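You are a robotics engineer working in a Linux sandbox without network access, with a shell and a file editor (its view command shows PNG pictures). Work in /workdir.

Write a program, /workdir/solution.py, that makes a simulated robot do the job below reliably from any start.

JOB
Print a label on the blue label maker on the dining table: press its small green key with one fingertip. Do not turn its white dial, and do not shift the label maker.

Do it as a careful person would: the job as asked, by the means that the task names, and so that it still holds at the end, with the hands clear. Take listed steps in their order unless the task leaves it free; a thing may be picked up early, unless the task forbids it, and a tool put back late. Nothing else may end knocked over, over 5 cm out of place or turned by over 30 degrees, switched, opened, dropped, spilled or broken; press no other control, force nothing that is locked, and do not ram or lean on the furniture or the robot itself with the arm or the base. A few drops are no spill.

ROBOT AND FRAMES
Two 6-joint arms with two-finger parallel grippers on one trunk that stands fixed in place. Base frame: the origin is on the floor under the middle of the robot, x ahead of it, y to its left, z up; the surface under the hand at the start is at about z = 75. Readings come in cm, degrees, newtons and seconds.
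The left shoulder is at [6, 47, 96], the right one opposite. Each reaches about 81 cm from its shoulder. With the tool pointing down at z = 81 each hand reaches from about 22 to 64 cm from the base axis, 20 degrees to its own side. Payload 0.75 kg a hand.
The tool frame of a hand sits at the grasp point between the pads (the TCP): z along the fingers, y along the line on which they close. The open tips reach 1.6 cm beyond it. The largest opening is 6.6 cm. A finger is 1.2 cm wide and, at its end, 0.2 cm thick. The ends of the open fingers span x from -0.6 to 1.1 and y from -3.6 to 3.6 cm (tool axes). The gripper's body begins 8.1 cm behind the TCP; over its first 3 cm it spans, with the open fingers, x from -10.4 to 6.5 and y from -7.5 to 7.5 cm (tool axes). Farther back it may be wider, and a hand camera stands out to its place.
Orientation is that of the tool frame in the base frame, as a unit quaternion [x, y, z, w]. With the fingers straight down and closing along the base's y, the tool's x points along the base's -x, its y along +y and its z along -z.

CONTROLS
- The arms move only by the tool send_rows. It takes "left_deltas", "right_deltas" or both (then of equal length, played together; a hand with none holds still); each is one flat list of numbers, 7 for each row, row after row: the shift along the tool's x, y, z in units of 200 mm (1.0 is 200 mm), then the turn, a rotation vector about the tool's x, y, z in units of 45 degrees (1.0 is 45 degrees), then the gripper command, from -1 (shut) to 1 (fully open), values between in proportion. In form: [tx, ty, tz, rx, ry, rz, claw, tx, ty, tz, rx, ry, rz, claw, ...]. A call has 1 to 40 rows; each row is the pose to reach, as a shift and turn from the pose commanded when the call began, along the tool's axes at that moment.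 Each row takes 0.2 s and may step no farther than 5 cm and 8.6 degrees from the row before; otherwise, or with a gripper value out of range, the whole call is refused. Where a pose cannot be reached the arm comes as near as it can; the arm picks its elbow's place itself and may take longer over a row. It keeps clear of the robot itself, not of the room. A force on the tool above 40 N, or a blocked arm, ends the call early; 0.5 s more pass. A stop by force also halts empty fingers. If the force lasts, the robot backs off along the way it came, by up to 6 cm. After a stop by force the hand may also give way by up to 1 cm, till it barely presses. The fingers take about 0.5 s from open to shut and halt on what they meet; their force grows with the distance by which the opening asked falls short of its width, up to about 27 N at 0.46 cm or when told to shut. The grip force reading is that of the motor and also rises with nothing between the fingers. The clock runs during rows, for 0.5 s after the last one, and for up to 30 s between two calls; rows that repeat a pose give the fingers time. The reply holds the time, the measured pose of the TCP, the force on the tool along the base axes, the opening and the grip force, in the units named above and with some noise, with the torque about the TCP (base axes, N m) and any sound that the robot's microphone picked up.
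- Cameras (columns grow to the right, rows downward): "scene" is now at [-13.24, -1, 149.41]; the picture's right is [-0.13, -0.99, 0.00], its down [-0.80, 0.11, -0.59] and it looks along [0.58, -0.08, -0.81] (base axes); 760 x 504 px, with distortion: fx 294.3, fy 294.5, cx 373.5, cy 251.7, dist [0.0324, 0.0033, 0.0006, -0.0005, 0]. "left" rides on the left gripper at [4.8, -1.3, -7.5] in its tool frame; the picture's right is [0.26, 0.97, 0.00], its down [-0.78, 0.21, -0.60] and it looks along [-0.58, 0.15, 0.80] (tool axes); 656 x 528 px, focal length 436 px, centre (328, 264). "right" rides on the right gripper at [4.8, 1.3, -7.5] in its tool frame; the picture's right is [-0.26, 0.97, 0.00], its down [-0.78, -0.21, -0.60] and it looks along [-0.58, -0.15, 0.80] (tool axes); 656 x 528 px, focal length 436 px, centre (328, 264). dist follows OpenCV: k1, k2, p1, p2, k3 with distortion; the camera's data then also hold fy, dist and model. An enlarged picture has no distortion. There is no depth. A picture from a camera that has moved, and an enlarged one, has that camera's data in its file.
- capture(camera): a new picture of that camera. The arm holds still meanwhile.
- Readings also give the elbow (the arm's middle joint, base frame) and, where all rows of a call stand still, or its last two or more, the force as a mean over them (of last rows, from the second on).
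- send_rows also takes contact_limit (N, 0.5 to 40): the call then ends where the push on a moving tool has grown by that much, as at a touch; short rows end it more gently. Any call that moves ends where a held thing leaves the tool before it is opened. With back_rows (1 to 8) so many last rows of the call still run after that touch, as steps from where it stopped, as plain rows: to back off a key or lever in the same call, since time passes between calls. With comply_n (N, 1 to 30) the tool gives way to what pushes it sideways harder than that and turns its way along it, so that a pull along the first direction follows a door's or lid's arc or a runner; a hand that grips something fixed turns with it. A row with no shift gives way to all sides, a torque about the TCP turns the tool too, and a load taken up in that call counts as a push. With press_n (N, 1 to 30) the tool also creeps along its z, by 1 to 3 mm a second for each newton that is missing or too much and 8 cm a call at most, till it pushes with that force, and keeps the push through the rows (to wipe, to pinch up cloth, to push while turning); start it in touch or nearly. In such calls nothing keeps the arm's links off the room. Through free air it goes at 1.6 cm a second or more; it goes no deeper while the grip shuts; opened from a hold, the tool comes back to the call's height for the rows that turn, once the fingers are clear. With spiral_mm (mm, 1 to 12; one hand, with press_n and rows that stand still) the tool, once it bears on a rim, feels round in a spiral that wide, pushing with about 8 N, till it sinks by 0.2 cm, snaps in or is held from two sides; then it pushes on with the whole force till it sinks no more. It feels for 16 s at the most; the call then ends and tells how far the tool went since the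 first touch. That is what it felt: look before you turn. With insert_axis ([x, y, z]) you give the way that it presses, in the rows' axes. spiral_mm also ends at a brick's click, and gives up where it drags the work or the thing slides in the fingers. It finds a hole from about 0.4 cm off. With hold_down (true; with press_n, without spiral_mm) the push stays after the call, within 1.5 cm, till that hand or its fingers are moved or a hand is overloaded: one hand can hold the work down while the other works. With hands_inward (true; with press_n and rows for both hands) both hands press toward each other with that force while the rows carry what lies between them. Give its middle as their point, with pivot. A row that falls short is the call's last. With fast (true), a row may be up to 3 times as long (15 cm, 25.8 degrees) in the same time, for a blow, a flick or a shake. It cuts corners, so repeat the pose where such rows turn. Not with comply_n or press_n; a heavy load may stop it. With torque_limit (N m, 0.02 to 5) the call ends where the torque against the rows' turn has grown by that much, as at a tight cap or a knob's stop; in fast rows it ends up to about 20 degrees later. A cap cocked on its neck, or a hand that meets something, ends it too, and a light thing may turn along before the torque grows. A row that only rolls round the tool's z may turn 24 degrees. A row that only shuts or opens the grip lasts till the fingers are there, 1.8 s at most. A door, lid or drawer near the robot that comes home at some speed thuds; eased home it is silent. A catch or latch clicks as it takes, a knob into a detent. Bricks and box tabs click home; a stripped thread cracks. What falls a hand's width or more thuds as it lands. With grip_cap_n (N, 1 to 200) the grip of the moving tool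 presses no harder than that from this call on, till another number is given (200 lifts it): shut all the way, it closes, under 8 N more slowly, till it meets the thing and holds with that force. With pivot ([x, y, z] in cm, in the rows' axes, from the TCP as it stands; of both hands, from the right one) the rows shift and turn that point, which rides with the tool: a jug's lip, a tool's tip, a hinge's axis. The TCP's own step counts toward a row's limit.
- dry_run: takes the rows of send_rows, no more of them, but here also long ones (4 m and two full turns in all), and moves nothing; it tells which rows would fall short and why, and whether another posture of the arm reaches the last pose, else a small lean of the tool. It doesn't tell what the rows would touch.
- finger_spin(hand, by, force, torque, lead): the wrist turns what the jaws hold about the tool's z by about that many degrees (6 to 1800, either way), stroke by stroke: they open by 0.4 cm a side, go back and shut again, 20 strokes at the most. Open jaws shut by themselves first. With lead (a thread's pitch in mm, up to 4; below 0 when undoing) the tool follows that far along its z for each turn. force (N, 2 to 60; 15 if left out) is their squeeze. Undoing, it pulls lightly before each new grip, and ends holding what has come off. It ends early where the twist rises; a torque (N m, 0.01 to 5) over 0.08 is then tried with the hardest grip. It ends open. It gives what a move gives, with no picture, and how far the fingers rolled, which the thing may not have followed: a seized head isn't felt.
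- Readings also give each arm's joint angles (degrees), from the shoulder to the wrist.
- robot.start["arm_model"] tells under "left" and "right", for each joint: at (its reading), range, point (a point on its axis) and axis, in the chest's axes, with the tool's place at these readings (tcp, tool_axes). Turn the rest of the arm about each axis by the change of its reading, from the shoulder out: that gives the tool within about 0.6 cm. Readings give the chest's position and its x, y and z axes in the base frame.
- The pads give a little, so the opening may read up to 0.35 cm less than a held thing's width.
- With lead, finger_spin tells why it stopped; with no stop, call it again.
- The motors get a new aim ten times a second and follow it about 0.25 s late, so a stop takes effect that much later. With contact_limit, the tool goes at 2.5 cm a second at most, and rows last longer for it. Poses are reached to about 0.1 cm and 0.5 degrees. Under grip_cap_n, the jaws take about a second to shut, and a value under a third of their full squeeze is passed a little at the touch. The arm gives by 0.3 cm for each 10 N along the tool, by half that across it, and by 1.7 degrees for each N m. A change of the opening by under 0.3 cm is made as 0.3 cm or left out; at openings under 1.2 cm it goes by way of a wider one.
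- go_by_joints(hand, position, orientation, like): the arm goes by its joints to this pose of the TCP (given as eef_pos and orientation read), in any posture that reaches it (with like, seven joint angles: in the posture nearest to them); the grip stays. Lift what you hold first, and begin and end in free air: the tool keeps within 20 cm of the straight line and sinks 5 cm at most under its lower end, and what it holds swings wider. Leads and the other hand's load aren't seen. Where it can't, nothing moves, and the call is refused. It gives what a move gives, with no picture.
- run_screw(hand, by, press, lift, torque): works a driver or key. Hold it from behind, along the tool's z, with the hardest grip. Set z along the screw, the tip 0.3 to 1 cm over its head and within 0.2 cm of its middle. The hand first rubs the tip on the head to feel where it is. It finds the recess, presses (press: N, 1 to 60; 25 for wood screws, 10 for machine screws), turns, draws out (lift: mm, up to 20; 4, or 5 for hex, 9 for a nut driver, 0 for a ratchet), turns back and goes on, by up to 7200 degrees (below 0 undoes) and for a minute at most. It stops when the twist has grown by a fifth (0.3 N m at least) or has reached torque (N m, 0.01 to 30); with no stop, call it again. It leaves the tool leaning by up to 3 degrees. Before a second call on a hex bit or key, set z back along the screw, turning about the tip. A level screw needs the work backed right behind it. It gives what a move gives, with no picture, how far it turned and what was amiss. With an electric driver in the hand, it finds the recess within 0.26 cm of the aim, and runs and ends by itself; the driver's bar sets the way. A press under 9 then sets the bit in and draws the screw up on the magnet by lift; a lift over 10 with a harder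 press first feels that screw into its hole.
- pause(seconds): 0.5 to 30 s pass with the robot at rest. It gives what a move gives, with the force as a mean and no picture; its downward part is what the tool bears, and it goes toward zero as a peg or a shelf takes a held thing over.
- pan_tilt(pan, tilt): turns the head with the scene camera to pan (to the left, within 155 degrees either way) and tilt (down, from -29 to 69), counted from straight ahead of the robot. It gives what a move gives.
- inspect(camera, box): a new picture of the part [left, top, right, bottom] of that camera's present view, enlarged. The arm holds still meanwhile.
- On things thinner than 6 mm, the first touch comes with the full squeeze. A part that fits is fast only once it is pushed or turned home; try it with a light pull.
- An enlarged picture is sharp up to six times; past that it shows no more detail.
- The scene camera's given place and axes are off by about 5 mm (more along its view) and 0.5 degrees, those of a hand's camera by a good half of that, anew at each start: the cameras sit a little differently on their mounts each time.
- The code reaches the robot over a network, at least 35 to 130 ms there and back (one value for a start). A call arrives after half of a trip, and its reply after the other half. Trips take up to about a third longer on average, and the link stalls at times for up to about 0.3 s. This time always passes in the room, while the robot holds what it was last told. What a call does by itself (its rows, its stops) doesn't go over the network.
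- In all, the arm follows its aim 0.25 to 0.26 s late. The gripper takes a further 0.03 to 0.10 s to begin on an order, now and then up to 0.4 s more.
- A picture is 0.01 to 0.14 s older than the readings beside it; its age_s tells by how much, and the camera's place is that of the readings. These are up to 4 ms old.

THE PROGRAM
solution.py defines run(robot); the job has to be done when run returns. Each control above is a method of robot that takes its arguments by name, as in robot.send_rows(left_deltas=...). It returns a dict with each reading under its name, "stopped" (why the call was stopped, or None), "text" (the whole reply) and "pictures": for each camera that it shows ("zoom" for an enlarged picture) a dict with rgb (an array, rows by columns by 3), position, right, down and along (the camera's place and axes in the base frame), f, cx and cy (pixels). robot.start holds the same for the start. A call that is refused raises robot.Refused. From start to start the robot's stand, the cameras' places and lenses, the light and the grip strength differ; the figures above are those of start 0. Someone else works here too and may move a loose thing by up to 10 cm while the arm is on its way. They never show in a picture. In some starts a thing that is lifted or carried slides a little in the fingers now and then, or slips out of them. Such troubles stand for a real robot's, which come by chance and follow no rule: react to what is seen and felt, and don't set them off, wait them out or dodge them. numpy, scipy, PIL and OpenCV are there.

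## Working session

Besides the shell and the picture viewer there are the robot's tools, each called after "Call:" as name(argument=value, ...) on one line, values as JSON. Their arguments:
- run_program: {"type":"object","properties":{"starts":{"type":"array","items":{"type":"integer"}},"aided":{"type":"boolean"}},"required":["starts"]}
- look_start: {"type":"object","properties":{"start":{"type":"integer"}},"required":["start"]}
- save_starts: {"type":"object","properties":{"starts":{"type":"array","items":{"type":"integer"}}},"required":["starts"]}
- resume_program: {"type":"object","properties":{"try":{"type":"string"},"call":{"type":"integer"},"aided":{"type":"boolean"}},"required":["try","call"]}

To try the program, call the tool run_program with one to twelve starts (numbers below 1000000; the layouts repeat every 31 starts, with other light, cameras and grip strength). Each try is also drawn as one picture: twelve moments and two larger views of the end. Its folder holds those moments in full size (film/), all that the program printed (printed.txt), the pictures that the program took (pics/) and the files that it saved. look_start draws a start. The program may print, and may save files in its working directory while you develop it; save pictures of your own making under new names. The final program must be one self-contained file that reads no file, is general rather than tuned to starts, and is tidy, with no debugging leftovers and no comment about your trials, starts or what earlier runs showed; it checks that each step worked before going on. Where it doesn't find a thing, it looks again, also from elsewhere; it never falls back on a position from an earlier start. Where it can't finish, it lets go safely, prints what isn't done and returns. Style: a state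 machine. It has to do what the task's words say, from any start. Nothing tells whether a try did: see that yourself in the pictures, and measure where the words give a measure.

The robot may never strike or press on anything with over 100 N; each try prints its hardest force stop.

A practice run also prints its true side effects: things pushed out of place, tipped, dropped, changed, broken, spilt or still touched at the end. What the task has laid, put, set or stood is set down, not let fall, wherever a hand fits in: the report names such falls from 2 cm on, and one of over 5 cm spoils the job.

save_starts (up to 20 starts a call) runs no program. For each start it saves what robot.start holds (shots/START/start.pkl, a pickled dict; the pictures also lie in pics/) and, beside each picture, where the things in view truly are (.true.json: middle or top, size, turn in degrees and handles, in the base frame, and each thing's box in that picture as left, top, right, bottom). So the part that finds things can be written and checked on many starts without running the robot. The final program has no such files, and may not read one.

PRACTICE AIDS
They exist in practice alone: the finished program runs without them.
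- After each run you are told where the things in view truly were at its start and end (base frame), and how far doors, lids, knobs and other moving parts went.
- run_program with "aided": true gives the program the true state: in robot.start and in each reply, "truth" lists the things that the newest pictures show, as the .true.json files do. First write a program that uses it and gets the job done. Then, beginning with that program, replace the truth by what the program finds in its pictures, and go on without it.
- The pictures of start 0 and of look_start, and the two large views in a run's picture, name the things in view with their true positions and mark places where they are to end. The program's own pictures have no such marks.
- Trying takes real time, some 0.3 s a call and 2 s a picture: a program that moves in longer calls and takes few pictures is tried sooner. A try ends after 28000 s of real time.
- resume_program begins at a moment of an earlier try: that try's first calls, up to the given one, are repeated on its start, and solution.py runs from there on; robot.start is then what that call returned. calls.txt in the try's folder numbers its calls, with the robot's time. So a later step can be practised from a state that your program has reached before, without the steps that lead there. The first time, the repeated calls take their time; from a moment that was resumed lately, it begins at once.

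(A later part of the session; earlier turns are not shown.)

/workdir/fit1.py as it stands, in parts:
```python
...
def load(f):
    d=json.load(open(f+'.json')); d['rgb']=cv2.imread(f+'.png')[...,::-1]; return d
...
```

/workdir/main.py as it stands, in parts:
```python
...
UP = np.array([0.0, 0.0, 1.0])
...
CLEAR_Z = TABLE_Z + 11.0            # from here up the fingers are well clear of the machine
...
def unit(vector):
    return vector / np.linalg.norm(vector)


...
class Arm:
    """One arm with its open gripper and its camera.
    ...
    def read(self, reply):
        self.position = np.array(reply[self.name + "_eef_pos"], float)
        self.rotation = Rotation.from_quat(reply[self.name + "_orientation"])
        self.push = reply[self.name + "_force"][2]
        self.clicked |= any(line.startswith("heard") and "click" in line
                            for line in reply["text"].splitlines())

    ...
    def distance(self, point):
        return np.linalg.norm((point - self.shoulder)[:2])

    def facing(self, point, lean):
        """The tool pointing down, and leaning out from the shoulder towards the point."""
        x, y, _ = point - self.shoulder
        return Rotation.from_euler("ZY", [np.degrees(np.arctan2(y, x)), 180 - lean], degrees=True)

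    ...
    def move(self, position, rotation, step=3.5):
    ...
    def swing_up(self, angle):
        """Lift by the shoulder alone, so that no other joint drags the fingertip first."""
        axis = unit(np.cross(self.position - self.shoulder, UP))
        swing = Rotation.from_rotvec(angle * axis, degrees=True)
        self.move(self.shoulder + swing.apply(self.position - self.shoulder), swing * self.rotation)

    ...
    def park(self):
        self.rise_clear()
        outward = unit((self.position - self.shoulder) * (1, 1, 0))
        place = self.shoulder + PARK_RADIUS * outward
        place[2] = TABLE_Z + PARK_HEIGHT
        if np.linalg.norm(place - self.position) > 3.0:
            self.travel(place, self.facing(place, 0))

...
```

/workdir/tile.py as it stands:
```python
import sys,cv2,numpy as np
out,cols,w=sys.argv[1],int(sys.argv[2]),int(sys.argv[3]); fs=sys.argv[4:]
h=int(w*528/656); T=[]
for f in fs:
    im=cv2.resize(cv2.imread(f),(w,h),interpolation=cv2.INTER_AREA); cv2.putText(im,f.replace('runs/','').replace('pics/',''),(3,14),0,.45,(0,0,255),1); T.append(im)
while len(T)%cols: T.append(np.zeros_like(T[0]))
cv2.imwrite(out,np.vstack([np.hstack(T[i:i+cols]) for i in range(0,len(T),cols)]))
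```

View /workdir/runs/007_start3/film.png

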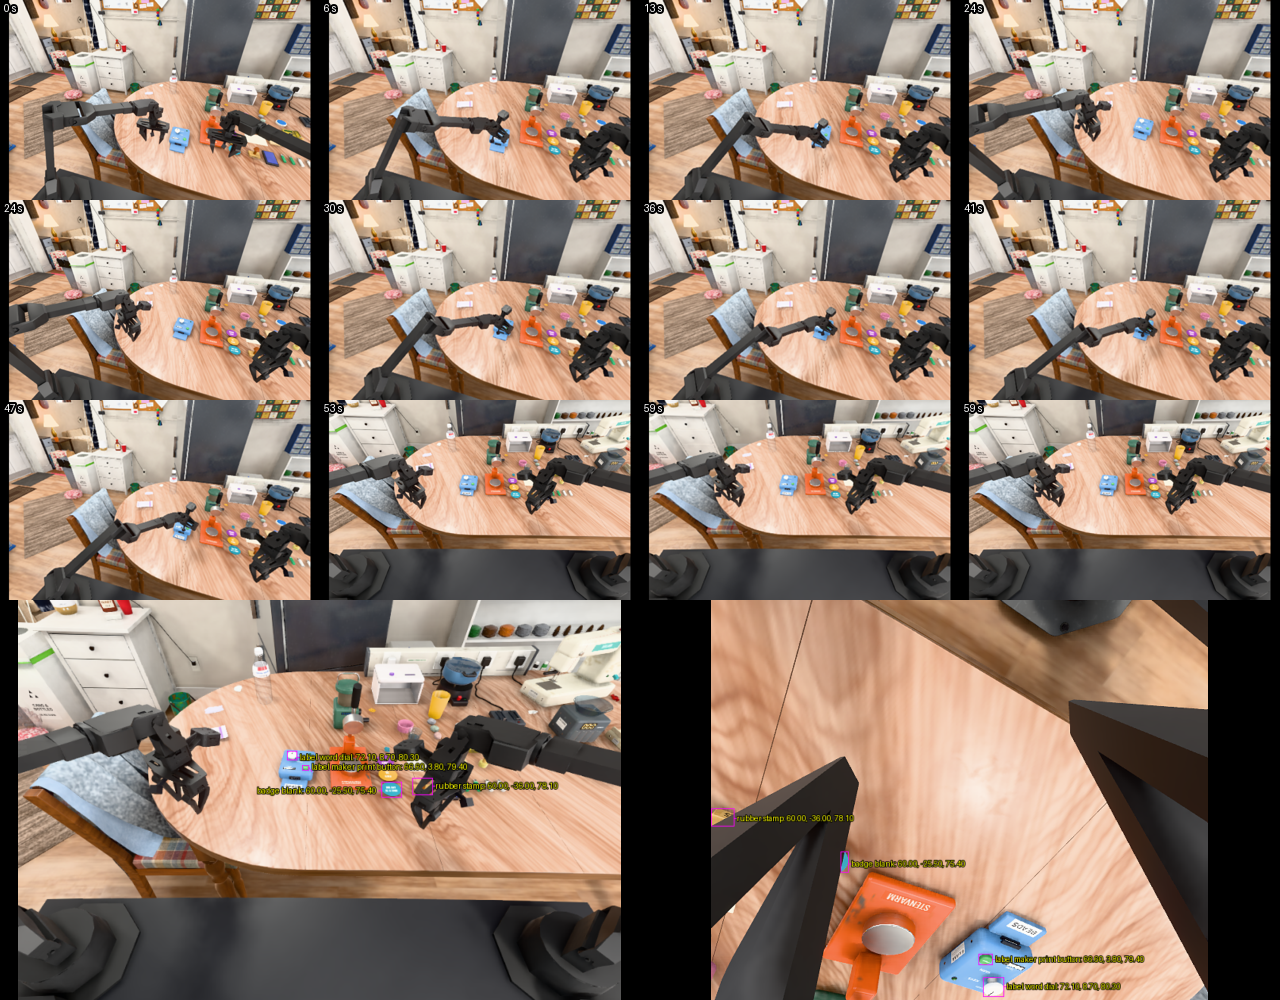

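```bash
cd /workdir && cat main.py && ls
```

```text
"""Print one label: press the label maker's green key with a single fingertip.

The head camera finds the key and a hand camera places it exactly. One finger of
the open gripper presses it, while the other hangs beside the machine. Lengths
are in cm, angles in degrees and forces in N, in the base frame unless noted.
"""
from dataclasses import dataclass

import cv2
import numpy as np
from scipy.spatial.transform import Rotation

UP = np.array([0.0, 0.0, 1.0])
HANDS = ("left", "right")
TABLE_Z = 75.0

# The label maker.
KEY_WIDTH = 2.2
KEY_HALF_HEIGHT = 0.35
KEY_Z_GUESS = TABLE_Z + 4.4     # only a first guess: the height is triangulated
TRAY_BELOW_KEY = 3.8
LABEL_MIN_AREA = 3.0

# The arms.
FINGER_CORNER = (0.65, 3.35, 1.6)   # tool frame: the tip's lowest corner when the tool leans out
REACH_USED = 0.93                   # share of the stretched arm's length
LEAN_LEAST, LEAN_MOST = 18, 46
PARK_RADIUS, PARK_HEIGHT = 32.0, 26.0
CLEAR_Z = TABLE_Z + 11.0            # from here up the fingers are well clear of the machine
VIEW_RANGE = 29.0

# The press. An approach stage is the tip's height over the key and its setback
# along the camera's axis, which keeps the key in the picture.
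HOVER = (3.0, 5.0)
DESCENT = ((2.2, 2.2), (1.6, 0.4), (1.1, 0.0), (0.9, 0.0), (0.8, 0.0), (0.7, 0.0))
AIM_INWARD = 0.25                   # the leaning fingertip's edge runs outward from its corner
PRESS_STEP = 0.2
PRESS_FORCES = (15.0, 23.0, 32.0)   # the most for each try, as read: joint friction is part of it

HEAD_VIEWS = ((0, 48), (25, 45), (-25, 45), (0, 32), (55, 45), (-55, 45))
MAX_TROUBLES = 8
MAX_STATES = 100


class Trouble(Exception):
    """A step did not work; the arm backs off and the key is sought again."""


def unit(vector):
    return vector / np.linalg.norm(vector)


def clamp_length(vector, most):
    return vector * min(1.0, most / max(np.linalg.norm(vector), 1e-9))


# ------------------------------------------------------------------ seeing

class View:
    """A picture with its camera's geometry and its colour masks."""

    def __init__(self, picture):
        self.origin = np.array(picture["position"], float)
        self.axes = np.array([picture[name] for name in ("right", "down", "along")], float)
        self.matrix = np.array([[picture["f"], 0, picture["cx"]],
                                [0, picture.get("fy", picture["f"]), picture["cy"]],
                                [0, 0, 1]], float)
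        self.dist = np.array(picture.get("dist", np.zeros(5)), float)
        rgb = cv2.GaussianBlur(np.asarray(picture["rgb"], np.float32) / 255, (0, 0), 0.7)
        hue, self.saturation, self.value = cv2.split(cv2.cvtColor(rgb, cv2.COLOR_RGB2HSV))
        coloured = (self.saturation > 0.16) & (self.value > 0.16)
        self.green = coloured & (hue > 80) & (hue < 168)
        self.blue = coloured & (hue >= 175) & (hue < 240)

    def rays(self, pixels):
        pixels = np.asarray(pixels, float).reshape(-1, 1, 2)
        flat = cv2.undistortPoints(pixels, self.matrix, self.dist).reshape(-1, 2)
        rays = np.c_[flat, np.ones(len(flat))] @ self.axes
        return rays / np.linalg.norm(rays, axis=1, keepdims=True)

    def on_level(self, pixels, z):
        """Where the pixels' rays meet the level z; far away if they never do."""
        rays = self.rays(pixels)
        return self.origin + rays * ((z - self.origin[2]) / np.minimum(rays[:, 2:], -1e-3))

    def project(self, points):
        local = (np.reshape(points, (-1, 3)) - self.origin) @ self.axes.T
        pixels, _ = cv2.projectPoints(local, np.zeros(3), np.zeros(3), self.matrix, self.dist)
        return pixels.reshape(-1, 2)

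    def from_above(self, mask, centre, half_width, cell):
        """The mask resampled on a level square grid round centre."""
        steps = np.arange(-half_width, half_width, cell)
        x, y = np.meshgrid(steps, steps)
        points = centre + np.stack([x, y, np.zeros_like(x)], axis=-1)
        lookup = self.project(points).reshape(*x.shape, 2).astype(np.float32)
        return cv2.remap(mask.astype(np.uint8), lookup, None, cv2.INTER_NEAREST)


@dataclass
class Sighting:
    view: View
    key: np.ndarray             # the key's middle, on the level that was assumed
    key_by_size: np.ndarray     # the same by its apparent width, for close views
    body: np.ndarray            # the middle of the blue case


def outline_middle(outline):
    moments = cv2.moments(outline)
    return np.array([moments["m10"], moments["m01"]]) / moments["m00"]


def filled(shape, outline, scale=1.0):
    middle = outline_middle(outline)
    mask = np.zeros(shape, np.uint8)
    cv2.fillConvexPoly(mask, np.round(middle + (outline - middle) * scale).astype(np.int32), 1)
    return mask > 0


def find_key(view, level):
    """The green spot of a key's size that stands on a blue case, or None."""
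    shape = view.green.shape
    _, blue_parts = cv2.connectedComponents(view.blue.astype(np.uint8))
    outlines, _ = cv2.findContours(view.green.astype(np.uint8), cv2.RETR_EXTERNAL,
                                   cv2.CHAIN_APPROX_SIMPLE)
    best, best_misfit = None, 0.45
    for outline in map(cv2.convexHull, outlines):
        corners = outline.reshape(-1, 2)
        cut_off = corners.min() < 1 or (corners.max(axis=0) > np.array(shape[::-1]) - 2).any()
        if cut_off or cv2.contourArea(outline) < 6:
            continue
        pixel = outline_middle(outline)
        key = view.on_level(pixel, level)[0]
        ray, rays = view.rays(pixel)[0], view.rays(corners)
        sideways = rays @ unit(np.cross(ray, UP)) / (rays @ ray)
        distance = KEY_WIDTH / (np.ptp(sideways) + 0.7 / view.matrix[0, 0])
        misfit = abs(np.log(np.linalg.norm(key - view.origin) / distance))
        if misfit > best_misfit or np.linalg.norm(key[:2]) > 110:
            continue
        ring = filled(shape, outline, 1.9) & ~filled(shape, outline, 1.3)
        if not ring.any() or view.blue[ring].mean() < 0.65:
            continue
        case = blue_parts == np.bincount(blue_parts[ring & view.blue]).argmax()
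        case_outline = cv2.convexHull(cv2.findNonZero(case.astype(np.uint8)))
        case_footprint = view.on_level(case_outline, level - 1.5)[:, :2].astype(np.float32)
        if not 20 < cv2.contourArea(case_footprint) < 500:
            continue
        body = np.append(outline_middle(case_footprint), level - 1.5)
        best, best_misfit = Sighting(view, key, view.origin + distance * ray, body), misfit
    return best


def find_finger_corner(view, expected, outward):
    """The pixel of a dark fingertip's corner near the expected one, or None."""
    half = 55
    corner = np.round(expected).astype(int) - half
    if corner.min() < 0:
        return None
    window = view.value[corner[1]:corner[1] + 2 * half, corner[0]:corner[0] + 2 * half]
    finger, background = np.percentile(window, (8, 75))
    dark = (window < finger + 0.35 * (background - finger)).astype(np.uint8)
    dark = cv2.morphologyEx(dark, cv2.MORPH_OPEN, np.ones((3, 3), np.uint8))
    outlines, _ = cv2.findContours(dark, cv2.RETR_EXTERNAL, cv2.CHAIN_APPROX_NONE)
    if not outlines:
        return None
    points = max(outlines, key=cv2.contourArea).reshape(-1, 2)
    tip = points[np.argmax(points @ outward)]
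    return corner + tip if np.abs(tip - half).max() < half - 5 else None


def nearest_point(origins, rays, weights):
    """The point closest to some lines, and its distance from each."""
    across = [np.eye(3) - np.outer(ray, ray) for ray in rays]
    point = np.linalg.solve(sum(w * a for w, a in zip(weights, across)),
                            sum(w * a @ o for w, a, o in zip(weights, across, origins)))
    return point, np.array([np.linalg.norm(a @ (point - o)) for a, o in zip(across, origins)])


def mount_error(view, position, rotation):
    """How far a hand camera sits from its given place (tool frame), by the two fingertips."""
    corners, rays = [], []
    for side in (-1, 1):
        corner = position + rotation.apply(np.multiply(FINGER_CORNER, (1, side, 1)))
        expected, beyond = view.project([corner, corner + rotation.apply([0.2, -0.1 * side, 0.1])])
        pixel = find_finger_corner(view, expected, beyond - expected)
        if pixel is None:
            return None
        corners.append(corner)
        rays.append(view.rays(pixel)[0])
    origin, misses = nearest_point(corners, rays, (1, 1))
    error = rotation.inv().apply(origin - view.origin)
    return error if misses.max() < 0.08 and np.linalg.norm(error) < 1.4 else None


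def new_white_area(before, after):
    """The area of the machine that was blue in one sighting and is white in the next."""
    cell = 0.1
    saturation = np.median(after.view.saturation[after.view.blue])
    value = np.median(after.view.value[after.view.blue])
    white = (after.view.saturation < 0.5 * saturation) & (after.view.value > 0.7 * value)
    was_blue = before.view.from_above(before.view.blue, before.key - TRAY_BELOW_KEY * UP, 15, cell)
    is_white = after.view.from_above(white, after.key - TRAY_BELOW_KEY * UP, 15, cell)
    is_white = cv2.morphologyEx(is_white, cv2.MORPH_CLOSE, np.ones((5, 5), np.uint8))
    patch = cv2.morphologyEx(was_blue & is_white, cv2.MORPH_OPEN, np.ones((9, 9), np.uint8))
    return patch.sum() * cell ** 2


# ------------------------------------------------------------------ moving

class Arm:
    """One arm with its open gripper and its camera.

    Joint friction leaves the tool short of its aim, so every move is worked out
    from the measured pose, and the next one makes up for what is left.
    """

    def __init__(self, robot, name):
        self.robot, self.name = robot, name
        self.clicked = False
        self.troubles = 0
        self.read(robot.start)
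        model = robot.start["arm_model"][name]
        shoulder, elbow, wrist = (np.array(model["point"][joint]) for joint in (1, 3, 5))
        self.shoulder = (np.array(robot.start["chest position"])
                         + shoulder @ np.array(robot.start["chest axes"]))
        self.length = np.linalg.norm(elbow - shoulder) + np.linalg.norm(wrist - elbow)
        self.hand_length = np.linalg.norm(np.array(model["tcp"]) - wrist)
        camera = View(robot.start["pictures"][name])
        self.view_axis = self.rotation.inv().apply(camera.axes[2])
        self.view_point = (self.rotation.inv().apply(camera.origin - self.position)
                           + VIEW_RANGE * self.view_axis)
        self.mount_errors = []
        self.calibrate(camera)

    def read(self, reply):
        self.position = np.array(reply[self.name + "_eef_pos"], float)
        self.rotation = Rotation.from_quat(reply[self.name + "_orientation"])
        self.push = reply[self.name + "_force"][2]
        self.clicked |= any(line.startswith("heard") and "click" in line
                            for line in reply["text"].splitlines())

    def at(self, tool_point):
        return self.position + self.rotation.apply(tool_point)

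    def distance(self, point):
        return np.linalg.norm((point - self.shoulder)[:2])

    def facing(self, point, lean):
        """The tool pointing down, and leaning out from the shoulder towards the point."""
        x, y, _ = point - self.shoulder
        return Rotation.from_euler("ZY", [np.degrees(np.arctan2(y, x)), 180 - lean], degrees=True)

    def upright_as_possible(self, tool_point, target, least_lean):
        """The least lean that brings a point of the tool to the target, or None."""
        for lean in range(least_lean, LEAN_MOST + 1):
            rotation = self.facing(target, lean)
            wrist = target - rotation.apply(tool_point + self.hand_length * UP)
            stretch = np.linalg.norm(wrist - self.shoulder) / self.length
            if stretch < REACH_USED or (lean == LEAN_MOST and stretch < 0.99):
                return rotation
        return None

    def move(self, position, rotation, step=3.5):
        shift = self.rotation.inv().apply(position - self.position)
        turn = (self.rotation.inv() * rotation).as_rotvec(degrees=True)
        count = int(np.ceil(1.5 * max(np.linalg.norm(shift) / step, np.linalg.norm(turn) / 7, 0.1)))
        time = np.linspace(0, 1, min(count, 40) + 1)[1:]
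        rows = [float(number) for share in time ** 2 * (3 - 2 * time)
                for number in (*(share * shift / 20), *(share * turn / 45), 1.0)]
        reply = self.robot.send_rows(**{self.name + "_deltas": rows})
        self.read(reply)
        if reply["stopped"]:
            raise Trouble(f"the {self.name} arm was stopped: {reply['stopped']}")

    def shift(self, offset):
        self.move(self.position + offset, self.rotation, step=1.0)

    def travel(self, position, rotation):
        for _ in range(3):
            self.move(position, rotation)
            if np.linalg.norm(self.position - position) < 3.0:
                return
        raise Trouble(f"the {self.name} arm does not get to {np.round(position)}")

    def swing_up(self, angle):
        """Lift by the shoulder alone, so that no other joint drags the fingertip first."""
        axis = unit(np.cross(self.position - self.shoulder, UP))
        swing = Rotation.from_rotvec(angle * axis, degrees=True)
        self.move(self.shoulder + swing.apply(self.position - self.shoulder), swing * self.rotation)

    def rise_clear(self):
        for _ in range(3):
            if self.position[2] < CLEAR_Z:
                self.swing_up(8)

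    def park(self):
        self.rise_clear()
        outward = unit((self.position - self.shoulder) * (1, 1, 0))
        place = self.shoulder + PARK_RADIUS * outward
        place[2] = TABLE_Z + PARK_HEIGHT
        if np.linalg.norm(place - self.position) > 3.0:
            self.travel(place, self.facing(place, 0))

    def calibrate(self, view):
        error = mount_error(view, self.position, self.rotation)
        if error is not None:
            self.mount_errors.append(error)

    def look(self):
        """A picture of the hand camera, with the camera's place put right."""
        view = View(self.robot.capture(camera=self.name)["pictures"][self.name])
        if self.position[2] > CLEAR_Z:
            self.calibrate(view)
        if self.mount_errors:
            view.origin += self.rotation.apply(np.median(self.mount_errors, axis=0))
        return view


# ------------------------------------------------------------------ the job

class Job:
    """The state machine: each state is a method that returns the next one, or None.

    survey / search -> stage -> examine -> hover -> descend -> press -> release
    -> stage -> examine -> verify. After any trouble it goes on with search.
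    """

    def __init__(self, robot):
        self.robot = robot
        self.arms = [Arm(robot, name) for name in HANDS]
        self.arm = None
        self.fingertip = None       # the pressing finger's corner, in the tool frame
        self.seen = None            # the newest sighting of the whole machine
        self.before_press = None    # the one before a press whose result is still unchecked
        self.key_top = None
        self.presses = 0
        self.troubles = 0
        self.printed = False
        self.problem = "it took too many attempts"

    def run(self):
        state = self.survey
        for _ in range(MAX_STATES):
            try:
                state = state()
            except (Trouble, self.robot.Refused) as trouble:
                print(f"{state.__name__}: {trouble}.")
                state = self.recover(trouble)
            if state is None:
                break
        self.withdraw()
        print("Done: the label is printed." if self.printed
              else f"Not done: no printed label was seen; {self.problem}.")

    def recover(self, trouble):
        self.troubles += 1
        if self.arm:
            self.arm.troubles += 1
        return self.search if self.troubles < MAX_TROUBLES else self.give_up(str(trouble))

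    def give_up(self, problem):
        self.problem = problem
        return None

    def survey(self):
        self.seen = find_key(View(self.robot.start["pictures"]["scene"]), KEY_Z_GUESS)
        return self.stage if self.seen else self.search

    def search(self):
        """Take the hands out of the way and look from several places."""
        for arm in self.arms:
            arm.park()
        for view in self.search_views():
            self.seen = find_key(view, KEY_Z_GUESS)
            if self.seen:
                return self.stage
        return self.give_up("the label maker's green key was not found")

    def search_views(self):
        for pan, tilt in HEAD_VIEWS:
            self.robot.pan_tilt(pan=pan, tilt=tilt)
            picture = self.robot.capture(camera="scene")["pictures"]["scene"]
            yield View(picture)
            height, width = picture["rgb"].shape[:2]
            middle = [width // 4, height // 4, 3 * width // 4, 3 * height // 4]
            yield View(self.robot.inspect(camera="scene", box=middle)["pictures"]["zoom"])
        for arm in self.arms:
            yield arm.look()

    def stage(self):
        """Bring a hand to where its camera sees the whole machine.

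        The nearer arm is taken; the one in use is favoured, unless it keeps failing.
        """
        key, body = self.seen.key, self.seen.body
        self.arm = min(self.arms, key=lambda arm: (
            arm.distance(key) - 4.0 * (arm is self.arm) + 2.0 * arm.troubles))
        rotation = self.arm.upright_as_possible(self.arm.view_point, body, 0)
        if rotation is None:
            raise Trouble("the label maker is out of reach")
        for arm in self.arms:
            if arm is not self.arm:
                arm.park()
        self.arm.rise_clear()
        self.arm.travel(body - rotation.apply(self.arm.view_point), rotation)
        return self.examine

    def look_at_machine(self):
        sighting = find_key(self.arm.look(), KEY_Z_GUESS)
        if sighting is None:
            raise Trouble("the hand camera does not see the key")
        self.seen = sighting

    def examine(self):
        """Make sure that the machine is still there, and well in view."""
        expected = self.seen.body
        self.look_at_machine()
        if np.linalg.norm(self.seen.body - expected) > 3.5:
            print("The label maker is off the middle of the view; following it.")
            return self.stage
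        return self.verify if self.before_press else self.hover

    def aim(self, rotation, height=0.0, setback=0.0):
        """Where the fingertip is to be at a stage of the approach."""
        outward = unit((self.key_top - self.arm.shoulder) * (1, 1, 0))
        return (self.key_top - AIM_INWARD * outward + height * UP
                - setback * rotation.apply(self.arm.view_axis))

    def tip_offset(self):
        return self.arm.at(self.fingertip) - self.aim(self.arm.rotation)

    def track_key(self, tolerance):
        """Place the key afresh from a close picture."""
        sighting = find_key(self.arm.look(), self.key_top[2] - KEY_HALF_HEIGHT)
        if sighting is None:
            raise Trouble("the key is not seen under the hand")
        key_top = sighting.key_by_size + KEY_HALF_HEIGHT * UP
        if np.linalg.norm(key_top - self.key_top) > tolerance:
            raise Trouble("the key is not where it was")
        self.key_top = key_top

    def hover(self):
        """Hold one fingertip near the key, with the other finger on the side away from the case."""
        arm, key = self.arm, self.seen.key_by_size
        towards_case = arm.facing(key, 0).apply([0, 1, 0]) @ (self.seen.body - self.seen.key)
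        self.fingertip = np.multiply(FINGER_CORNER, (1, np.copysign(1, towards_case), 1))
        self.key_top = key + KEY_HALF_HEIGHT * UP
        rotation = arm.upright_as_possible(self.fingertip, self.key_top + 2 * UP, LEAN_LEAST)
        if rotation is None:
            raise Trouble("the key is out of reach")
        arm.travel(self.aim(rotation, *HOVER) - rotation.apply(self.fingertip), rotation)
        self.track_key(tolerance=3.5)
        return self.descend

    def descend(self):
        """Come down in stages, steering by each picture, till the tip is just over the key."""
        arm = self.arm
        arm.clicked = False
        for height, setback in DESCENT:
            arm.shift(self.aim(arm.rotation, height, setback) - arm.at(self.fingertip))
            if arm.clicked:
                return self.press
            self.track_key(tolerance=1.2)
            offset = self.tip_offset()
            off_centre = np.linalg.norm(offset[:2])
            if off_centre < 0.3 and offset[2] < 1.4:
                break
        if off_centre > 0.5 or offset[2] > 2.0:
            raise Trouble("the fingertip does not settle over the key")
        print(f"Key at {np.round(self.key_top, 1)}; the {arm.name} fingertip is "
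              f"{offset[2]:.1f} cm over it and {off_centre:.1f} cm to the side.")
        return self.press

    def press(self):
        """Push straight down in small steps, to one step past the key's click."""
        arm, limit = self.arm, PRESS_FORCES[self.presses]
        self.presses += 1
        self.before_press = self.seen
        for _ in range(50):
            last_step, offset = arm.clicked, self.tip_offset()
            in_free_air = offset[2] > 0.35
            sideways = clamp_length(-0.6 * offset * (1, 1, 0), 0.15) if in_free_air else 0.0
            arm.shift(sideways - PRESS_STEP * UP)
            if last_step or arm.push > limit or self.tip_offset()[2] < -1.2:
                break
        print(f"Pressed; {'the key clicked' if arm.clicked else 'no click was heard'}, "
              f"force reading {arm.push:.1f} N.")
        return self.release

    def release(self):
        self.arm.rise_clear()
        if self.tip_offset()[2] < 1.5:
            raise Trouble("the fingertip has not left the key")
        return self.stage

    def verify(self):
        """Look for the new label on the tray; press again only if none appears."""
        for _ in range(3):
            area = new_white_area(self.before_press, self.seen)
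            if area > LABEL_MIN_AREA:
                print(f"A label of {area:.0f} cm2 has come out.")
                self.printed = True
                return None
            self.arm.read(self.robot.pause(seconds=1.5))
            self.look_at_machine()
        print("No label has come out.")
        self.before_press = None
        if self.presses == len(PRESS_FORCES):
            return self.give_up("pressing the key had no effect")
        return self.hover

    def withdraw(self):
        for arm in self.arms:
            try:
                arm.park()
            except (Trouble, self.robot.Refused) as trouble:
                print(f"Not done: drawing the {arm.name} hand back; {trouble}.")


def run(robot):
    Job(robot).run()
camchk.py
camchk2.py
devpush.py
devtail.py
f_left.png
f_right.png
fit0.py
fit1.py
fit2.py
m_full.png
m_left.png
m_scene.png
main.py
mont.py
offl.py
pics
pv.sh
rsum.py
runs
shots
solution.py
start0
summ.py
t.png
tile.py
zoomp.py
```

```bash
cd /workdir && ls runs runs/* | head -80; cat devtail.py devpush.py
```

```text
runs:
003_start0
004_start0
005_start0
005_start1
005_start2
005_start3
006_start17
006_start2
006_start23
006_start4
006_start6
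006_start7
007_start0
007_start1
007_start2
007_start3

runs/003_start0:
calls.txt
film
film.png
pics
printed.txt
solution.py

runs/004_start0:
calls.txt
film
film.png
pics
printed.txt
solution.py

runs/005_start0:
calls.txt
film
film.png
pics
printed.txt
solution.py

runs/005_start1:
calls.txt
film
film.png
pics
printed.txt
solution.py

runs/005_start2:
calls.txt
film
film.png
pics
printed.txt
solution.py

runs/005_start3:
calls.txt
film
film.png
pics
printed.txt
solution.py

runs/006_start17:
calls.txt
film
film.png
log.txt
pics
printed.txt
solution.py

runs/006_start2:
calls.txt
film
film.png
log.txt


_move=Arm.move; _track=Job.track_key; _rel=Job.release; _read=Arm.read
_J={}; _LOG=open('log.txt','w')
def _p(*a): print(*a,file=_LOG,flush=True)
def _r(self,reply):
    _read(self,reply); self._reply=reply
def _m(self,p,R,step=3.5):
    _move(self,p,R,step); j=_J['j']; r=self._reply
    tip=self.at(j.fingertip) if j.fingertip is not None else self.position
    t=[(x.get('now'),x['centre']) for x in r.get('truth',[]) if 'button' in x['name']]
    _p('   mv',self.name,r['clock'],'short',np.round(self.position-p,2),'tip',np.round(tip,2),'lean',round(np.degrees(np.arccos(-self.rotation.apply(UP)[2])),1),r[self.name+'_force'],'CLICK' if self.clicked else '',t)
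def _t(self,tolerance):
    _track(self,tolerance); _p('   track',np.round(self.key_top,2),'offset',np.round(self.tip_offset(),2))
def release(self):
    self.robot.capture(camera=self.arm.name); print('   at press',np.round(self.tip_offset(),2)); return _rel(self)
Arm.move=_m; Job.track_key=_t; Job.release=release; Arm.read=_r
def run(robot):
    _J['j']=j=Job(robot); j.run()

def run(robot):
    _J['j']=j=Job(robot)
    T={t['name']:t for t in robot.start['truth']}
    c=np.array(T['label maker']['centre']); lay=(round(c[0]),round(c[1]))
    a,d={(58,8):((-5.5,0),(11,0)),(53,8):((3,-7.5),(0,11)),(58,13):((-5.5,4.5),(8,-1)),(53,3):((3,7.5),(0,-7))}[lay]
    L,R=j.arms; R.park()
    p=c+[a[0],a[1],0.7]; q=p+[d[0],d[1],0]
    tip=np.multiply(FINGER_CORNER,(1,-1 if lay==(53,3) else 1,1))
    far=p if L.distance(p)>L.distance(q) else q
    rot=L.upright_as_possible(tip,far,15)
    for t in (p+[0,0,9],p+[0,0,3],p+[0,0,1],p): L.move(t-rot.apply(tip),rot,2)
    for k in np.linspace(0,1,6)[1:]: L.move(p+k*(q-p)-rot.apply(tip),rot,1)
    L.shift(-1.5*unit(q-p)); L.swing_up(10); L.park()
    r=robot.capture(camera='scene'); print('after shove',[(t['name'],t['centre'],t.get('yaw'),t.get('now')) for t in r['truth'] if 'label' in t['name']])
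    _p('--- job'); j.run()
```

```bash
cd /workdir && cat runs/007_start3/printed.txt; sed -n '/--- job/,$p' runs/007_start3/log.txt; cat runs/007_start3/calls.txt | tail -50
```

```text
after shove [('label maker print button', [66.5, 3.8, 79.4], None, -0.0), ('label word dial', [72.1, 8.7, 80.3], None, 0.0)]
The label maker is off the middle of the view; following it.
Key at [66.2  3.3 80.2]; the left fingertip is 1.1 cm over it and 0.1 cm to the side.
Pressed; the key clicked, force reading 8.7 N.
   at press [ 0.03  0.   -0.29]
release: the left arm was stopped: stopped in row 5 (left hand): the force on the tool passed its limit at 40 N (the readings are from after the stop); the commanded pose is now the measured one.
search: the left arm was stopped: stopped in row 4 (left hand): the force on the tool passed its limit at 40 N (the readings are from after the stop); the commanded pose is now the measured one.
search: the left arm was stopped: stopped in row 4 (left hand): the force on the tool passed its limit at 40 N (the readings are from after the stop); the commanded pose is now the measured one.
A label of 16 cm2 has come out.
Done: the label is printed.
--- job
   mv left 26.4 short [-0.25  0.34  0.61] tip [45.93 12.63 94.23] lean 0.3 [-18.4, 18.4, -5.2]  [(-0.0, [66.5, 3.8, 79.4])]
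   mv left 28.1 short [-0.3  -0.13 -0.24] tip [55.01 12.23 89.51] lean 15.1 [-20.1, 14.5, -1.0]  [(-0.0, [66.5, 3.8, 79.4])]
   mv left 30.1 short [0.6  0.09 0.5 ] tip [62.89  5.98 84.39] lean 46.8 [1.4, -0.3, 4.9]  [(-0.0, [66.5, 3.8, 79.4])]
   track [66.35  3.08 80.31] offset [-3.26  2.76  4.08]
   mv left 31.8 short [-0.15  0.18 -0.5 ] tip [64.04  4.36 82.29] lean 46.6 [-22.4, 20.0, 2.9]  [(-0.0, [66.5, 3.8, 79.4])]
   track [66.24  3.14 80.25] offset [-2.    1.07  2.04]
   mv left 33.1 short [ 0.02 -0.29  0.01] tip [65.7   3.18 81.91] lean 46.6 [-27.8, 23.2, 2.9]  [(-0.0, [66.5, 3.8, 79.4])]
   track [66.3   3.25 80.23] offset [-0.4  -0.21  1.68]
   mv left 34.1 short [-0.2  -0.05 -0.06] tip [65.9   3.34 81.26] lean 46.3 [-27.0, 21.5, 4.5]  [(-0.0, [66.5, 3.8, 79.4])]
   track [66.23  3.27 80.2 ] offset [-0.13 -0.08  1.06]
   mv left 35.0 short [ 0.01  0.   -0.01] tip [65.99  3.39 81.06] lean 46.5 [-27.1, 21.7, 4.1]  [(-0.0, [66.5, 3.8, 79.4])]
   mv left 35.8 short [0.1  0.07 0.18] tip [66.11  3.48 81.04] lean 46.5 [-20.7, 15.8, 4.5]  [(-0.0, [66.5, 3.8, 79.4])]
   mv left 36.6 short [ 0.1  -0.02  0.27] tip [66.16  3.41 81.11] lean 46.6 [0.1, -0.7, 4.1]  [(-0.0, [66.5, 3.8, 79.4])]
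   mv left 37.4 short [ 0.04  0.04 -0.03] tip [66.13  3.45 80.88] lean 46.7 [9.5, -7.6, 4.3]  [(-0.0, [66.5, 3.8, 79.4])]
   mv left 38.1 short [0.08 0.03 0.17] tip [66.14  3.47 80.85] lean 46.8 [4.6, -3.6, 4.2]  [(-0.0, [66.5, 3.8, 79.4])]
   mv left 38.9 short [-0.02  0.04 -0.05] tip [66.05  3.48 80.6 ] lean 46.8 [9.3, -7.4, 3.8]  [(-0.0, [66.5, 3.8, 79.4])]
   mv left 39.7 short [-0.04  0.04 -0.19] tip [65.99  3.49 80.21] lean 46.5 [-10.5, 9.2, 5.4]  [(-0.0, [66.5, 3.8, 79.4])]
   mv left 40.5 short [ 0.04 -0.04  0.2 ] tip [66.03  3.44 80.21] lean 46.7 [-6.7, 5.3, 6.4]  [(-0.0, [66.5, 3.8, 79.4])]
   mv left 41.2 short [ 0.   -0.01  0.04] tip [66.03  3.43 80.06] lean 46.7 [-23.0, 20.0, 6.6]  [(0.14, [66.5, 3.8, 79.2])]
   mv left 42.0 short [0.   0.01 0.08] tip [66.04  3.44 79.94] lean 46.7 [-22.1, 19.4, 8.2] CLICK [(0.23, [66.5, 3.8, 79.1])]
   mv left 42.8 short [ 0.02 -0.02  0.17] tip [66.06  3.42 79.91] lean 46.8 [-22.8, 20.0, 8.7] CLICK [(0.3, [66.5, 3.8, 79.1])]
   mv left 51.4 short [ 0.24 -0.21 -0.73] tip [32.83 29.88 98.67] lean 0.4 [11.2, -11.2, 1.8] CLICK [(-0.0, [66.6, 3.8, 79.4])]
   mv left 55.9 short [-0.33  0.19  0.55] tip [54.8  15.21 89.39] lean 13.1 [-21.3, 16.6, -4.0] CLICK [(-0.0, [66.6, 3.8, 79.4])]
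   mv left 59.2 short [ 0.25 -0.24 -0.4 ] tip [33.45 30.89 99.  ] lean 0.1 [11.5, -9.4, 1.3] CLICK [(-0.0, [66.6, 3.8, 79.4])]
1 2.6 s send_rows
2 6.2 s send_rows
3 7.8 s send_rows
4 9.0 s send_rows
5 9.8 s send_rows
6 11.1 s send_rows
7 12.7 s send_rows
8 14.1 s send_rows
9 15.4 s send_rows
10 16.8 s send_rows
11 18.0 s send_rows
12 19.8 s send_rows
13 23.8 s send_rows
14 23.8 s capture
15 26.4 s send_rows
16 26.5 s capture
17 28.1 s send_rows
18 28.1 s capture
19 30.1 s send_rows
20 30.2 s capture
21 31.8 s send_rows
22 31.9 s capture
23 33.1 s send_rows
24 33.1 s capture
25 34.1 s send_rows
26 34.2 s capture
27 35.0 s send_rows
28 35.8 s send_rows
29 36.6 s send_rows
30 37.4 s send_rows
31 38.1 s send_rows
32 38.9 s send_rows
33 39.7 s send_rows
34 40.5 s send_rows
35 41.2 s send_rows
36 42.0 s send_rows
37 42.8 s send_rows
38 42.9 s capture
39 44.3 s send_rows
40 45.6 s send_rows
41 46.8 s send_rows
42 51.4 s send_rows
43 52.6 s pan_tilt
44 52.7 s capture
45 55.9 s send_rows
46 56.0 s capture
47 59.2 s send_rows
```

```bash
cd /workdir && cp main.py main_v1.py && python3 - <<'E'
s=open('main.py').read()
old=s[s.index("    def swing_up(self, angle):"):s.index("    def park(self):")]
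new='''    def swing_up(self):
        """Lift mostly by the shoulder, so that no other joint drags the fingertip first.

        The arm also bends a little, which takes the strain off a stretched elbow.
        """
        reach = self.position - self.shoulder
        swing = Rotation.from_rotvec(SWING_ANGLE * unit(np.cross(reach, UP)), degrees=True)
        position = self.shoulder + swing.apply(reach - SWING_BEND * unit(reach))
        self.move(position, swing * self.rotation, step=2.5)

    def rise_clear(self):
        for _ in range(3):
            if self.position[2] < CLEAR_Z:
                self.swing_up()

'''
s=s.replace(old,new)
s=s.replace("VIEW_RANGE = 29.0\n","SWING_ANGLE, SWING_BEND = 8.0, 0.6\nVIEW_RANGE = 29.0\n")
open('main.py','w').write(s)
d=open('devpush.py').read().replace("L.swing_up(10)","L.swing_up()")
open('devpush.py','w').write(d)
E
cat main.py devtail.py devpush.py > solution.py; python3 -c "import solution"
python3 - <<'E'
import pickle,numpy as np,sys
sys.path.insert(0,'/workdir')
import solution as S
class R: pass
r=R(); r.start=pickle.load(open('/workdir/shots/3/start.pkl','rb'))
a=S.Arm(r,'left'); print(a.shoulder,a.length,a.hand_length)
for k in [(66.5,3.8),(65.4,0),(66.5,0),(68,0),(70,0)]:
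    t=np.array([*k,81.8]); 
    for lean in (46,50,54):
        rot=a.facing(t,lean); w=t-rot.apply(np.array(S.FINGER_CORNER)+a.hand_length*S.UP)
        print(k,round(a.distance(t),1),lean,round(np.linalg.norm(w-a.shoulder)/a.length,3))
E
```

```text
[ 5.99 47.01 96.  ] 60.58427985329315 19.971812636813915
(66.5, 3.8) 74.4 46 0.98
(66.5, 3.8) 74.4 50 0.963
(66.5, 3.8) 74.4 54 0.947
(65.4, 0) 75.8 46 1.004
(65.4, 0) 75.8 50 0.986
(65.4, 0) 75.8 54 0.97
(66.5, 0) 76.6 46 1.018
(66.5, 0) 76.6 50 1.0
(66.5, 0) 76.6 54 0.985
(68, 0) 77.8 46 1.037
(68, 0) 77.8 50 1.02
(68, 0) 77.8 54 1.004
(70, 0) 79.4 46 1.064
(70, 0) 79.4 50 1.046
(70, 0) 79.4 54 1.031
```

Call:
run_program(starts=[3,0], aided=true)

```text
start 3: the program ran to its end; ended at 60 s after 48 calls; force stops 0; side effects: labeler was pushed out of place; picture: runs/008_start3/film.png
truly, at the start (base frame, cm): label maker print button middle [56.5, 4.5, 79.4], slid to -0.0 (shut 0.0, open 0.3); label word dial middle [61.5, 10.0, 80.3], turned to 0.0 degrees (shut 0.0, open 120.0); badge blank middle [60.0, -25.5, 75.4], turned -90.0 degrees; label maker middle [58.0, 8.0, 77.0], turned -90.0 degrees; badge press lever middle [73.9, -12.0, 95.2], turned to -0.0 degrees (shut 0.0, open 78.0); rubber stamp middle [60.0, -36.0, 78.1], turned -90.0 degrees; badge blank middle [67.2, -25.5, 75.4], turned -90.0 degrees; badge press middle [71.0, -12.0, 79.1], turned -90.0 degrees; badge blank middle [74.4, -25.5, 75.4], turned -90.0 degrees; ink pad middle [60.0, -44.0, 75.7], turned 0.0 degrees
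truly, at the end (base frame, cm): label maker print button middle [66.4, 4.1, 79.4], slid to -0.0 (shut 0.0, open 0.3); label word dial middle [72.0, 9.1, 80.3], turned to 0.0 degrees (shut 0.0, open 120.0); badge blank middle [60.0, -25.5, 75.4], turned -90.0 degrees; rubber stamp middle [60.0, -36.0, 78.1], turned -90.0 degrees
truly, parts that move: label maker print button slides from 0 (shut) to 3 (open) mm: -0 at the start, -0 to 1.8 on the way, -0 at the end; label word dial turns from 0 (shut) to 120 (open) degrees: 0 at the start, 0 to 0 on the way, 0 at the end; badge press lever turns from 0 (shut) to 78 (open) degrees: -0 at the start, -0 to -0 on the way, -0 at the end; crank lantern switch turns from 0 (shut) to 44 (open) degrees: -0 at the start, -0 to -0 on the way, -0 at the end; lantern crank turns from 0 (shut) to 360 (open) degrees: -0 at the start, -0 to -0 on the way, -0 at the end
after shove [('label maker print button', [66.5, 4.1, 79.4], None, -0.0), ('label word dial', [72.1, 9.0, 80.3], None, 0.0)]
The label maker is off the middle of the view; following it.
hover: the key is out of reach.
Key at [66.3  3.5 80.2]; the left fingertip is 1.1 cm over it and 0.1 cm to the side.
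Pressed; the key clicked, force reading 6.2 N.
   at press [ 0.16 -0.08 -0.09]
A label of 16 cm2 has come out.
Done: the label is printed.

start 0: the program ran to its end; ended at 50 s after 42 calls; force stops 0; side effects: labeler was pushed out of place; picture: runs/008_start0/film.png
truly, at the start (base frame, cm): label maker print button middle [51.5, 4.5, 79.4], slid to -0.0 (shut 0.0, open 0.3); label word dial middle [56.5, 10.0, 80.3], turned to 0.0 degrees (shut 0.0, open 120.0); label maker middle [53.0, 8.0, 77.0], turned -90.0 degrees; badge press lever middle [68.9, -12.0, 95.2], turned to -0.0 degrees (shut 0.0, open 78.0); badge blank middle [55.0, -25.5, 75.4], turned -90.0 degrees; badge press middle [66.0, -12.0, 79.1], turned -90.0 degrees; rubber stamp middle [55.0, -36.0, 78.1], turned -90.0 degrees; badge blank middle [62.2, -25.5, 75.4], turned -90.0 degrees
truly, at the end (base frame, cm): label maker print button middle [51.3, 16.2, 79.4], slid to -0.0 (shut 0.0, open 0.3); label word dial middle [56.3, 21.6, 80.3], turned to 0.0 degrees (shut 0.0, open 120.0); label maker middle [52.8, 19.7, 77.0], turned -90.0 degrees; badge blank middle [55.0, -25.5, 75.4], turned -90.0 degrees; rubber stamp middle [55.0, -36.0, 78.1], turned -90.0 degrees; badge press lever middle [68.9, -12.0, 95.2], turned to -0.0 degrees (shut 0.0, open 78.0); badge blank middle [62.2, -25.5, 75.4], turned -90.0 degrees; ink pad middle [55.0, -44.0, 75.7], turned 0.0 degrees
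truly, parts that move: label maker print button slides from 0 (shut) to 3 (open) mm: -0 at the start, -0 to 3 on the way, -0 at the end; label word dial turns from 0 (shut) to 120 (open) degrees: 0 at the start, 0 to 0 on the way, 0 at the end; badge press lever turns from 0 (shut) to 78 (open) degrees: -0 at the start, -0 to -0 on the way, -0 at the end; crank lantern switch turns from 0 (shut) to 44 (open) degrees: -0 at the start, -0 to -0 on the way, -0 at the end; lantern crank turns from 0 (shut) to 360 (open) degrees: -0 at the start, -0 to -0 on the way, -0 at the end
after shove [('label maker print button', [51.3, 16.2, 79.4], None, -0.0), ('label word dial', [56.3, 21.6, 80.3], None, 0.0), ('label maker', [52.8, 19.7, 77.0], -90.0, None)]
The label maker is off the middle of the view; following it.
Key at [51.5 16.  79.7]; the left fingertip is 1.1 cm over it and 0.1 cm to the side.
Pressed; the key clicked, force reading 8.5 N.
   at press [ 0.05 -0.13 -0.32]
A label of 14 cm2 has come out.
Done: the label is printed.
```

```bash
cd /workdir && ls runs/008_start3/pics/*.png; sed -n '/--- job/,$p' runs/008_start3/log.txt; python3 tile.py t.png 3 520 $(ls runs/008_start3/pics/*left.png | tail -6)
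```

```text
runs/008_start3/pics/000_left.png
runs/008_start3/pics/000_right.png
runs/008_start3/pics/000_scene.png
runs/008_start3/pics/019_scene.png
runs/008_start3/pics/021_left.png
runs/008_start3/pics/023_left.png
runs/008_start3/pics/027_scene.png
runs/008_start3/pics/029_left.png
runs/008_start3/pics/032_left.png
runs/008_start3/pics/034_left.png
runs/008_start3/pics/036_left.png
runs/008_start3/pics/038_left.png
runs/008_start3/pics/052_left.png
runs/008_start3/pics/056_left.png
--- job
   mv left 28.2 short [-0.24  0.32  0.55] tip [45.94 12.61 94.17] lean 0.7 [-18.6, 16.4, -5.8]  [(-0.0, [66.5, 4.1, 79.4])]
   mv left 29.9 short [-0.29 -0.13 -0.16] tip [55.   12.48 89.59] lean 15.0 [-21.0, 14.3, -0.6]  [(-0.0, [66.5, 4.1, 79.4])]
   mv left 33.2 short [ 0.34 -0.21 -0.74] tip [33.91 31.47 98.66] lean 0.7 [10.7, -10.0, 1.2]  [(-0.0, [66.5, 4.1, 79.4])]
   mv left 37.7 short [-0.26  0.31  0.44] tip [54.71 15.61 89.28] lean 12.8 [-20.9, 15.8, -3.0]  [(-0.0, [66.5, 4.1, 79.4])]
   mv left 40.1 short [0.04 0.05 0.25] tip [62.33  6.17 84.2 ] lean 46.0 [-7.3, 7.3, 4.3]  [(-0.0, [66.5, 4.1, 79.4])]
   track [66.34  3.39 80.09] offset [-3.81  2.63  4.11]
   mv left 41.8 short [ 0.07  0.01 -0.34] tip [64.26  4.53 82.27] lean 46.0 [-23.3, 20.4, 3.0]  [(-0.0, [66.5, 4.1, 79.4])]
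   track [66.31  3.45 80.21] offset [-1.85  0.93  2.07]
   mv left 43.1 short [-0.2  -0.2  -0.01] tip [65.56  3.56 81.85] lean 46.0 [-27.3, 21.9, 2.8]  [(-0.0, [66.5, 4.1, 79.4])]
   track [66.27  3.5  80.18] offset [-0.51 -0.09  1.67]
   mv left 44.2 short [-0.02 -0.08  0.02] tip [66.05  3.57 81.3 ] lean 45.9 [-27.7, 23.0, 3.5]  [(-0.0, [66.5, 4.1, 79.4])]
   track [66.3   3.52 80.15] offset [-0.05 -0.1   1.14]
   mv left 45.0 short [-0.   -0.08  0.23] tip [66.08  3.55 81.33] lean 46.0 [-6.5, 3.7, 4.4]  [(-0.0, [66.5, 4.1, 79.4])]
   mv left 45.8 short [ 0.11 -0.    0.26] tip [66.2   3.61 81.39] lean 46.3 [6.2, -6.6, 4.9]  [(-0.0, [66.5, 4.1, 79.4])]
   mv left 46.7 short [-0.01 -0.   -0.19] tip [66.13  3.64 81.  ] lean 46.2 [6.5, -5.5, 3.8]  [(-0.0, [66.5, 4.1, 79.4])]
   mv left 47.5 short [ 0.05 -0.    0.12] tip [66.16  3.65 80.92] lean 46.2 [0.1, 0.3, 4.8]  [(-0.0, [66.5, 4.1, 79.4])]
   mv left 48.2 short [ 0.01  0.02 -0.1 ] tip [66.13  3.69 80.63] lean 46.1 [-2.8, 1.8, 5.3]  [(-0.0, [66.5, 4.1, 79.4])]
   mv left 49.0 short [ 0.02 -0.02  0.09] tip [66.13  3.65 80.51] lean 46.2 [-2.4, 2.1, 5.6]  [(-0.0, [66.5, 4.1, 79.4])]
   mv left 49.8 short [ 0.01  0.02 -0.09] tip [66.12  3.69 80.23] lean 46.1 [-3.6, 2.8, 5.3]  [(-0.0, [66.5, 4.1, 79.4])]
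   mv left 50.6 short [ 0.04 -0.06  0.27] tip [66.17  3.62 80.29] lean 46.4 [5.8, -4.2, 5.7]  [(-0.0, [66.5, 4.1, 79.4])]
   mv left 51.3 short [-0.03  0.01  0.01] tip [66.14  3.63 80.1 ] lean 46.3 [-11.4, 8.2, 6.3]  [(0.08, [66.5, 4.1, 79.3])]
   mv left 52.1 short [ 0.02 -0.01  0.11] tip [66.16  3.62 80.01] lean 46.3 [-11.6, 10.6, 7.5] CLICK [(0.18, [66.5, 4.1, 79.2])]
   mv left 52.9 short [ 0.09 -0.03  0.24] tip [66.26  3.58 80.06] lean 46.8 [6.9, -6.2, 6.2] CLICK [(0.15, [66.5, 4.1, 79.2])]
   mv left 54.9 short [-0.34  0.33 -4.27] tip [66.55  3.43 86.28] lean 51.4 [11.9, -8.1, -6.3] CLICK [(-0.0, [66.4, 4.1, 79.4])]
   mv left 57.1 short [ 0.26 -0.22  0.62] tip [56.95 15.27 88.62] lean 17.2 [23.7, -17.1, -1.4] CLICK [(-0.0, [66.4, 4.1, 79.4])]
   mv left 60.5 short [-0.03  0.09  0.99] tip [ 33.56  31.81 100.38] lean 1.2 [11.9, -9.3, 2.1] CLICK [(-0.0, [66.4, 4.1, 79.4])]
```

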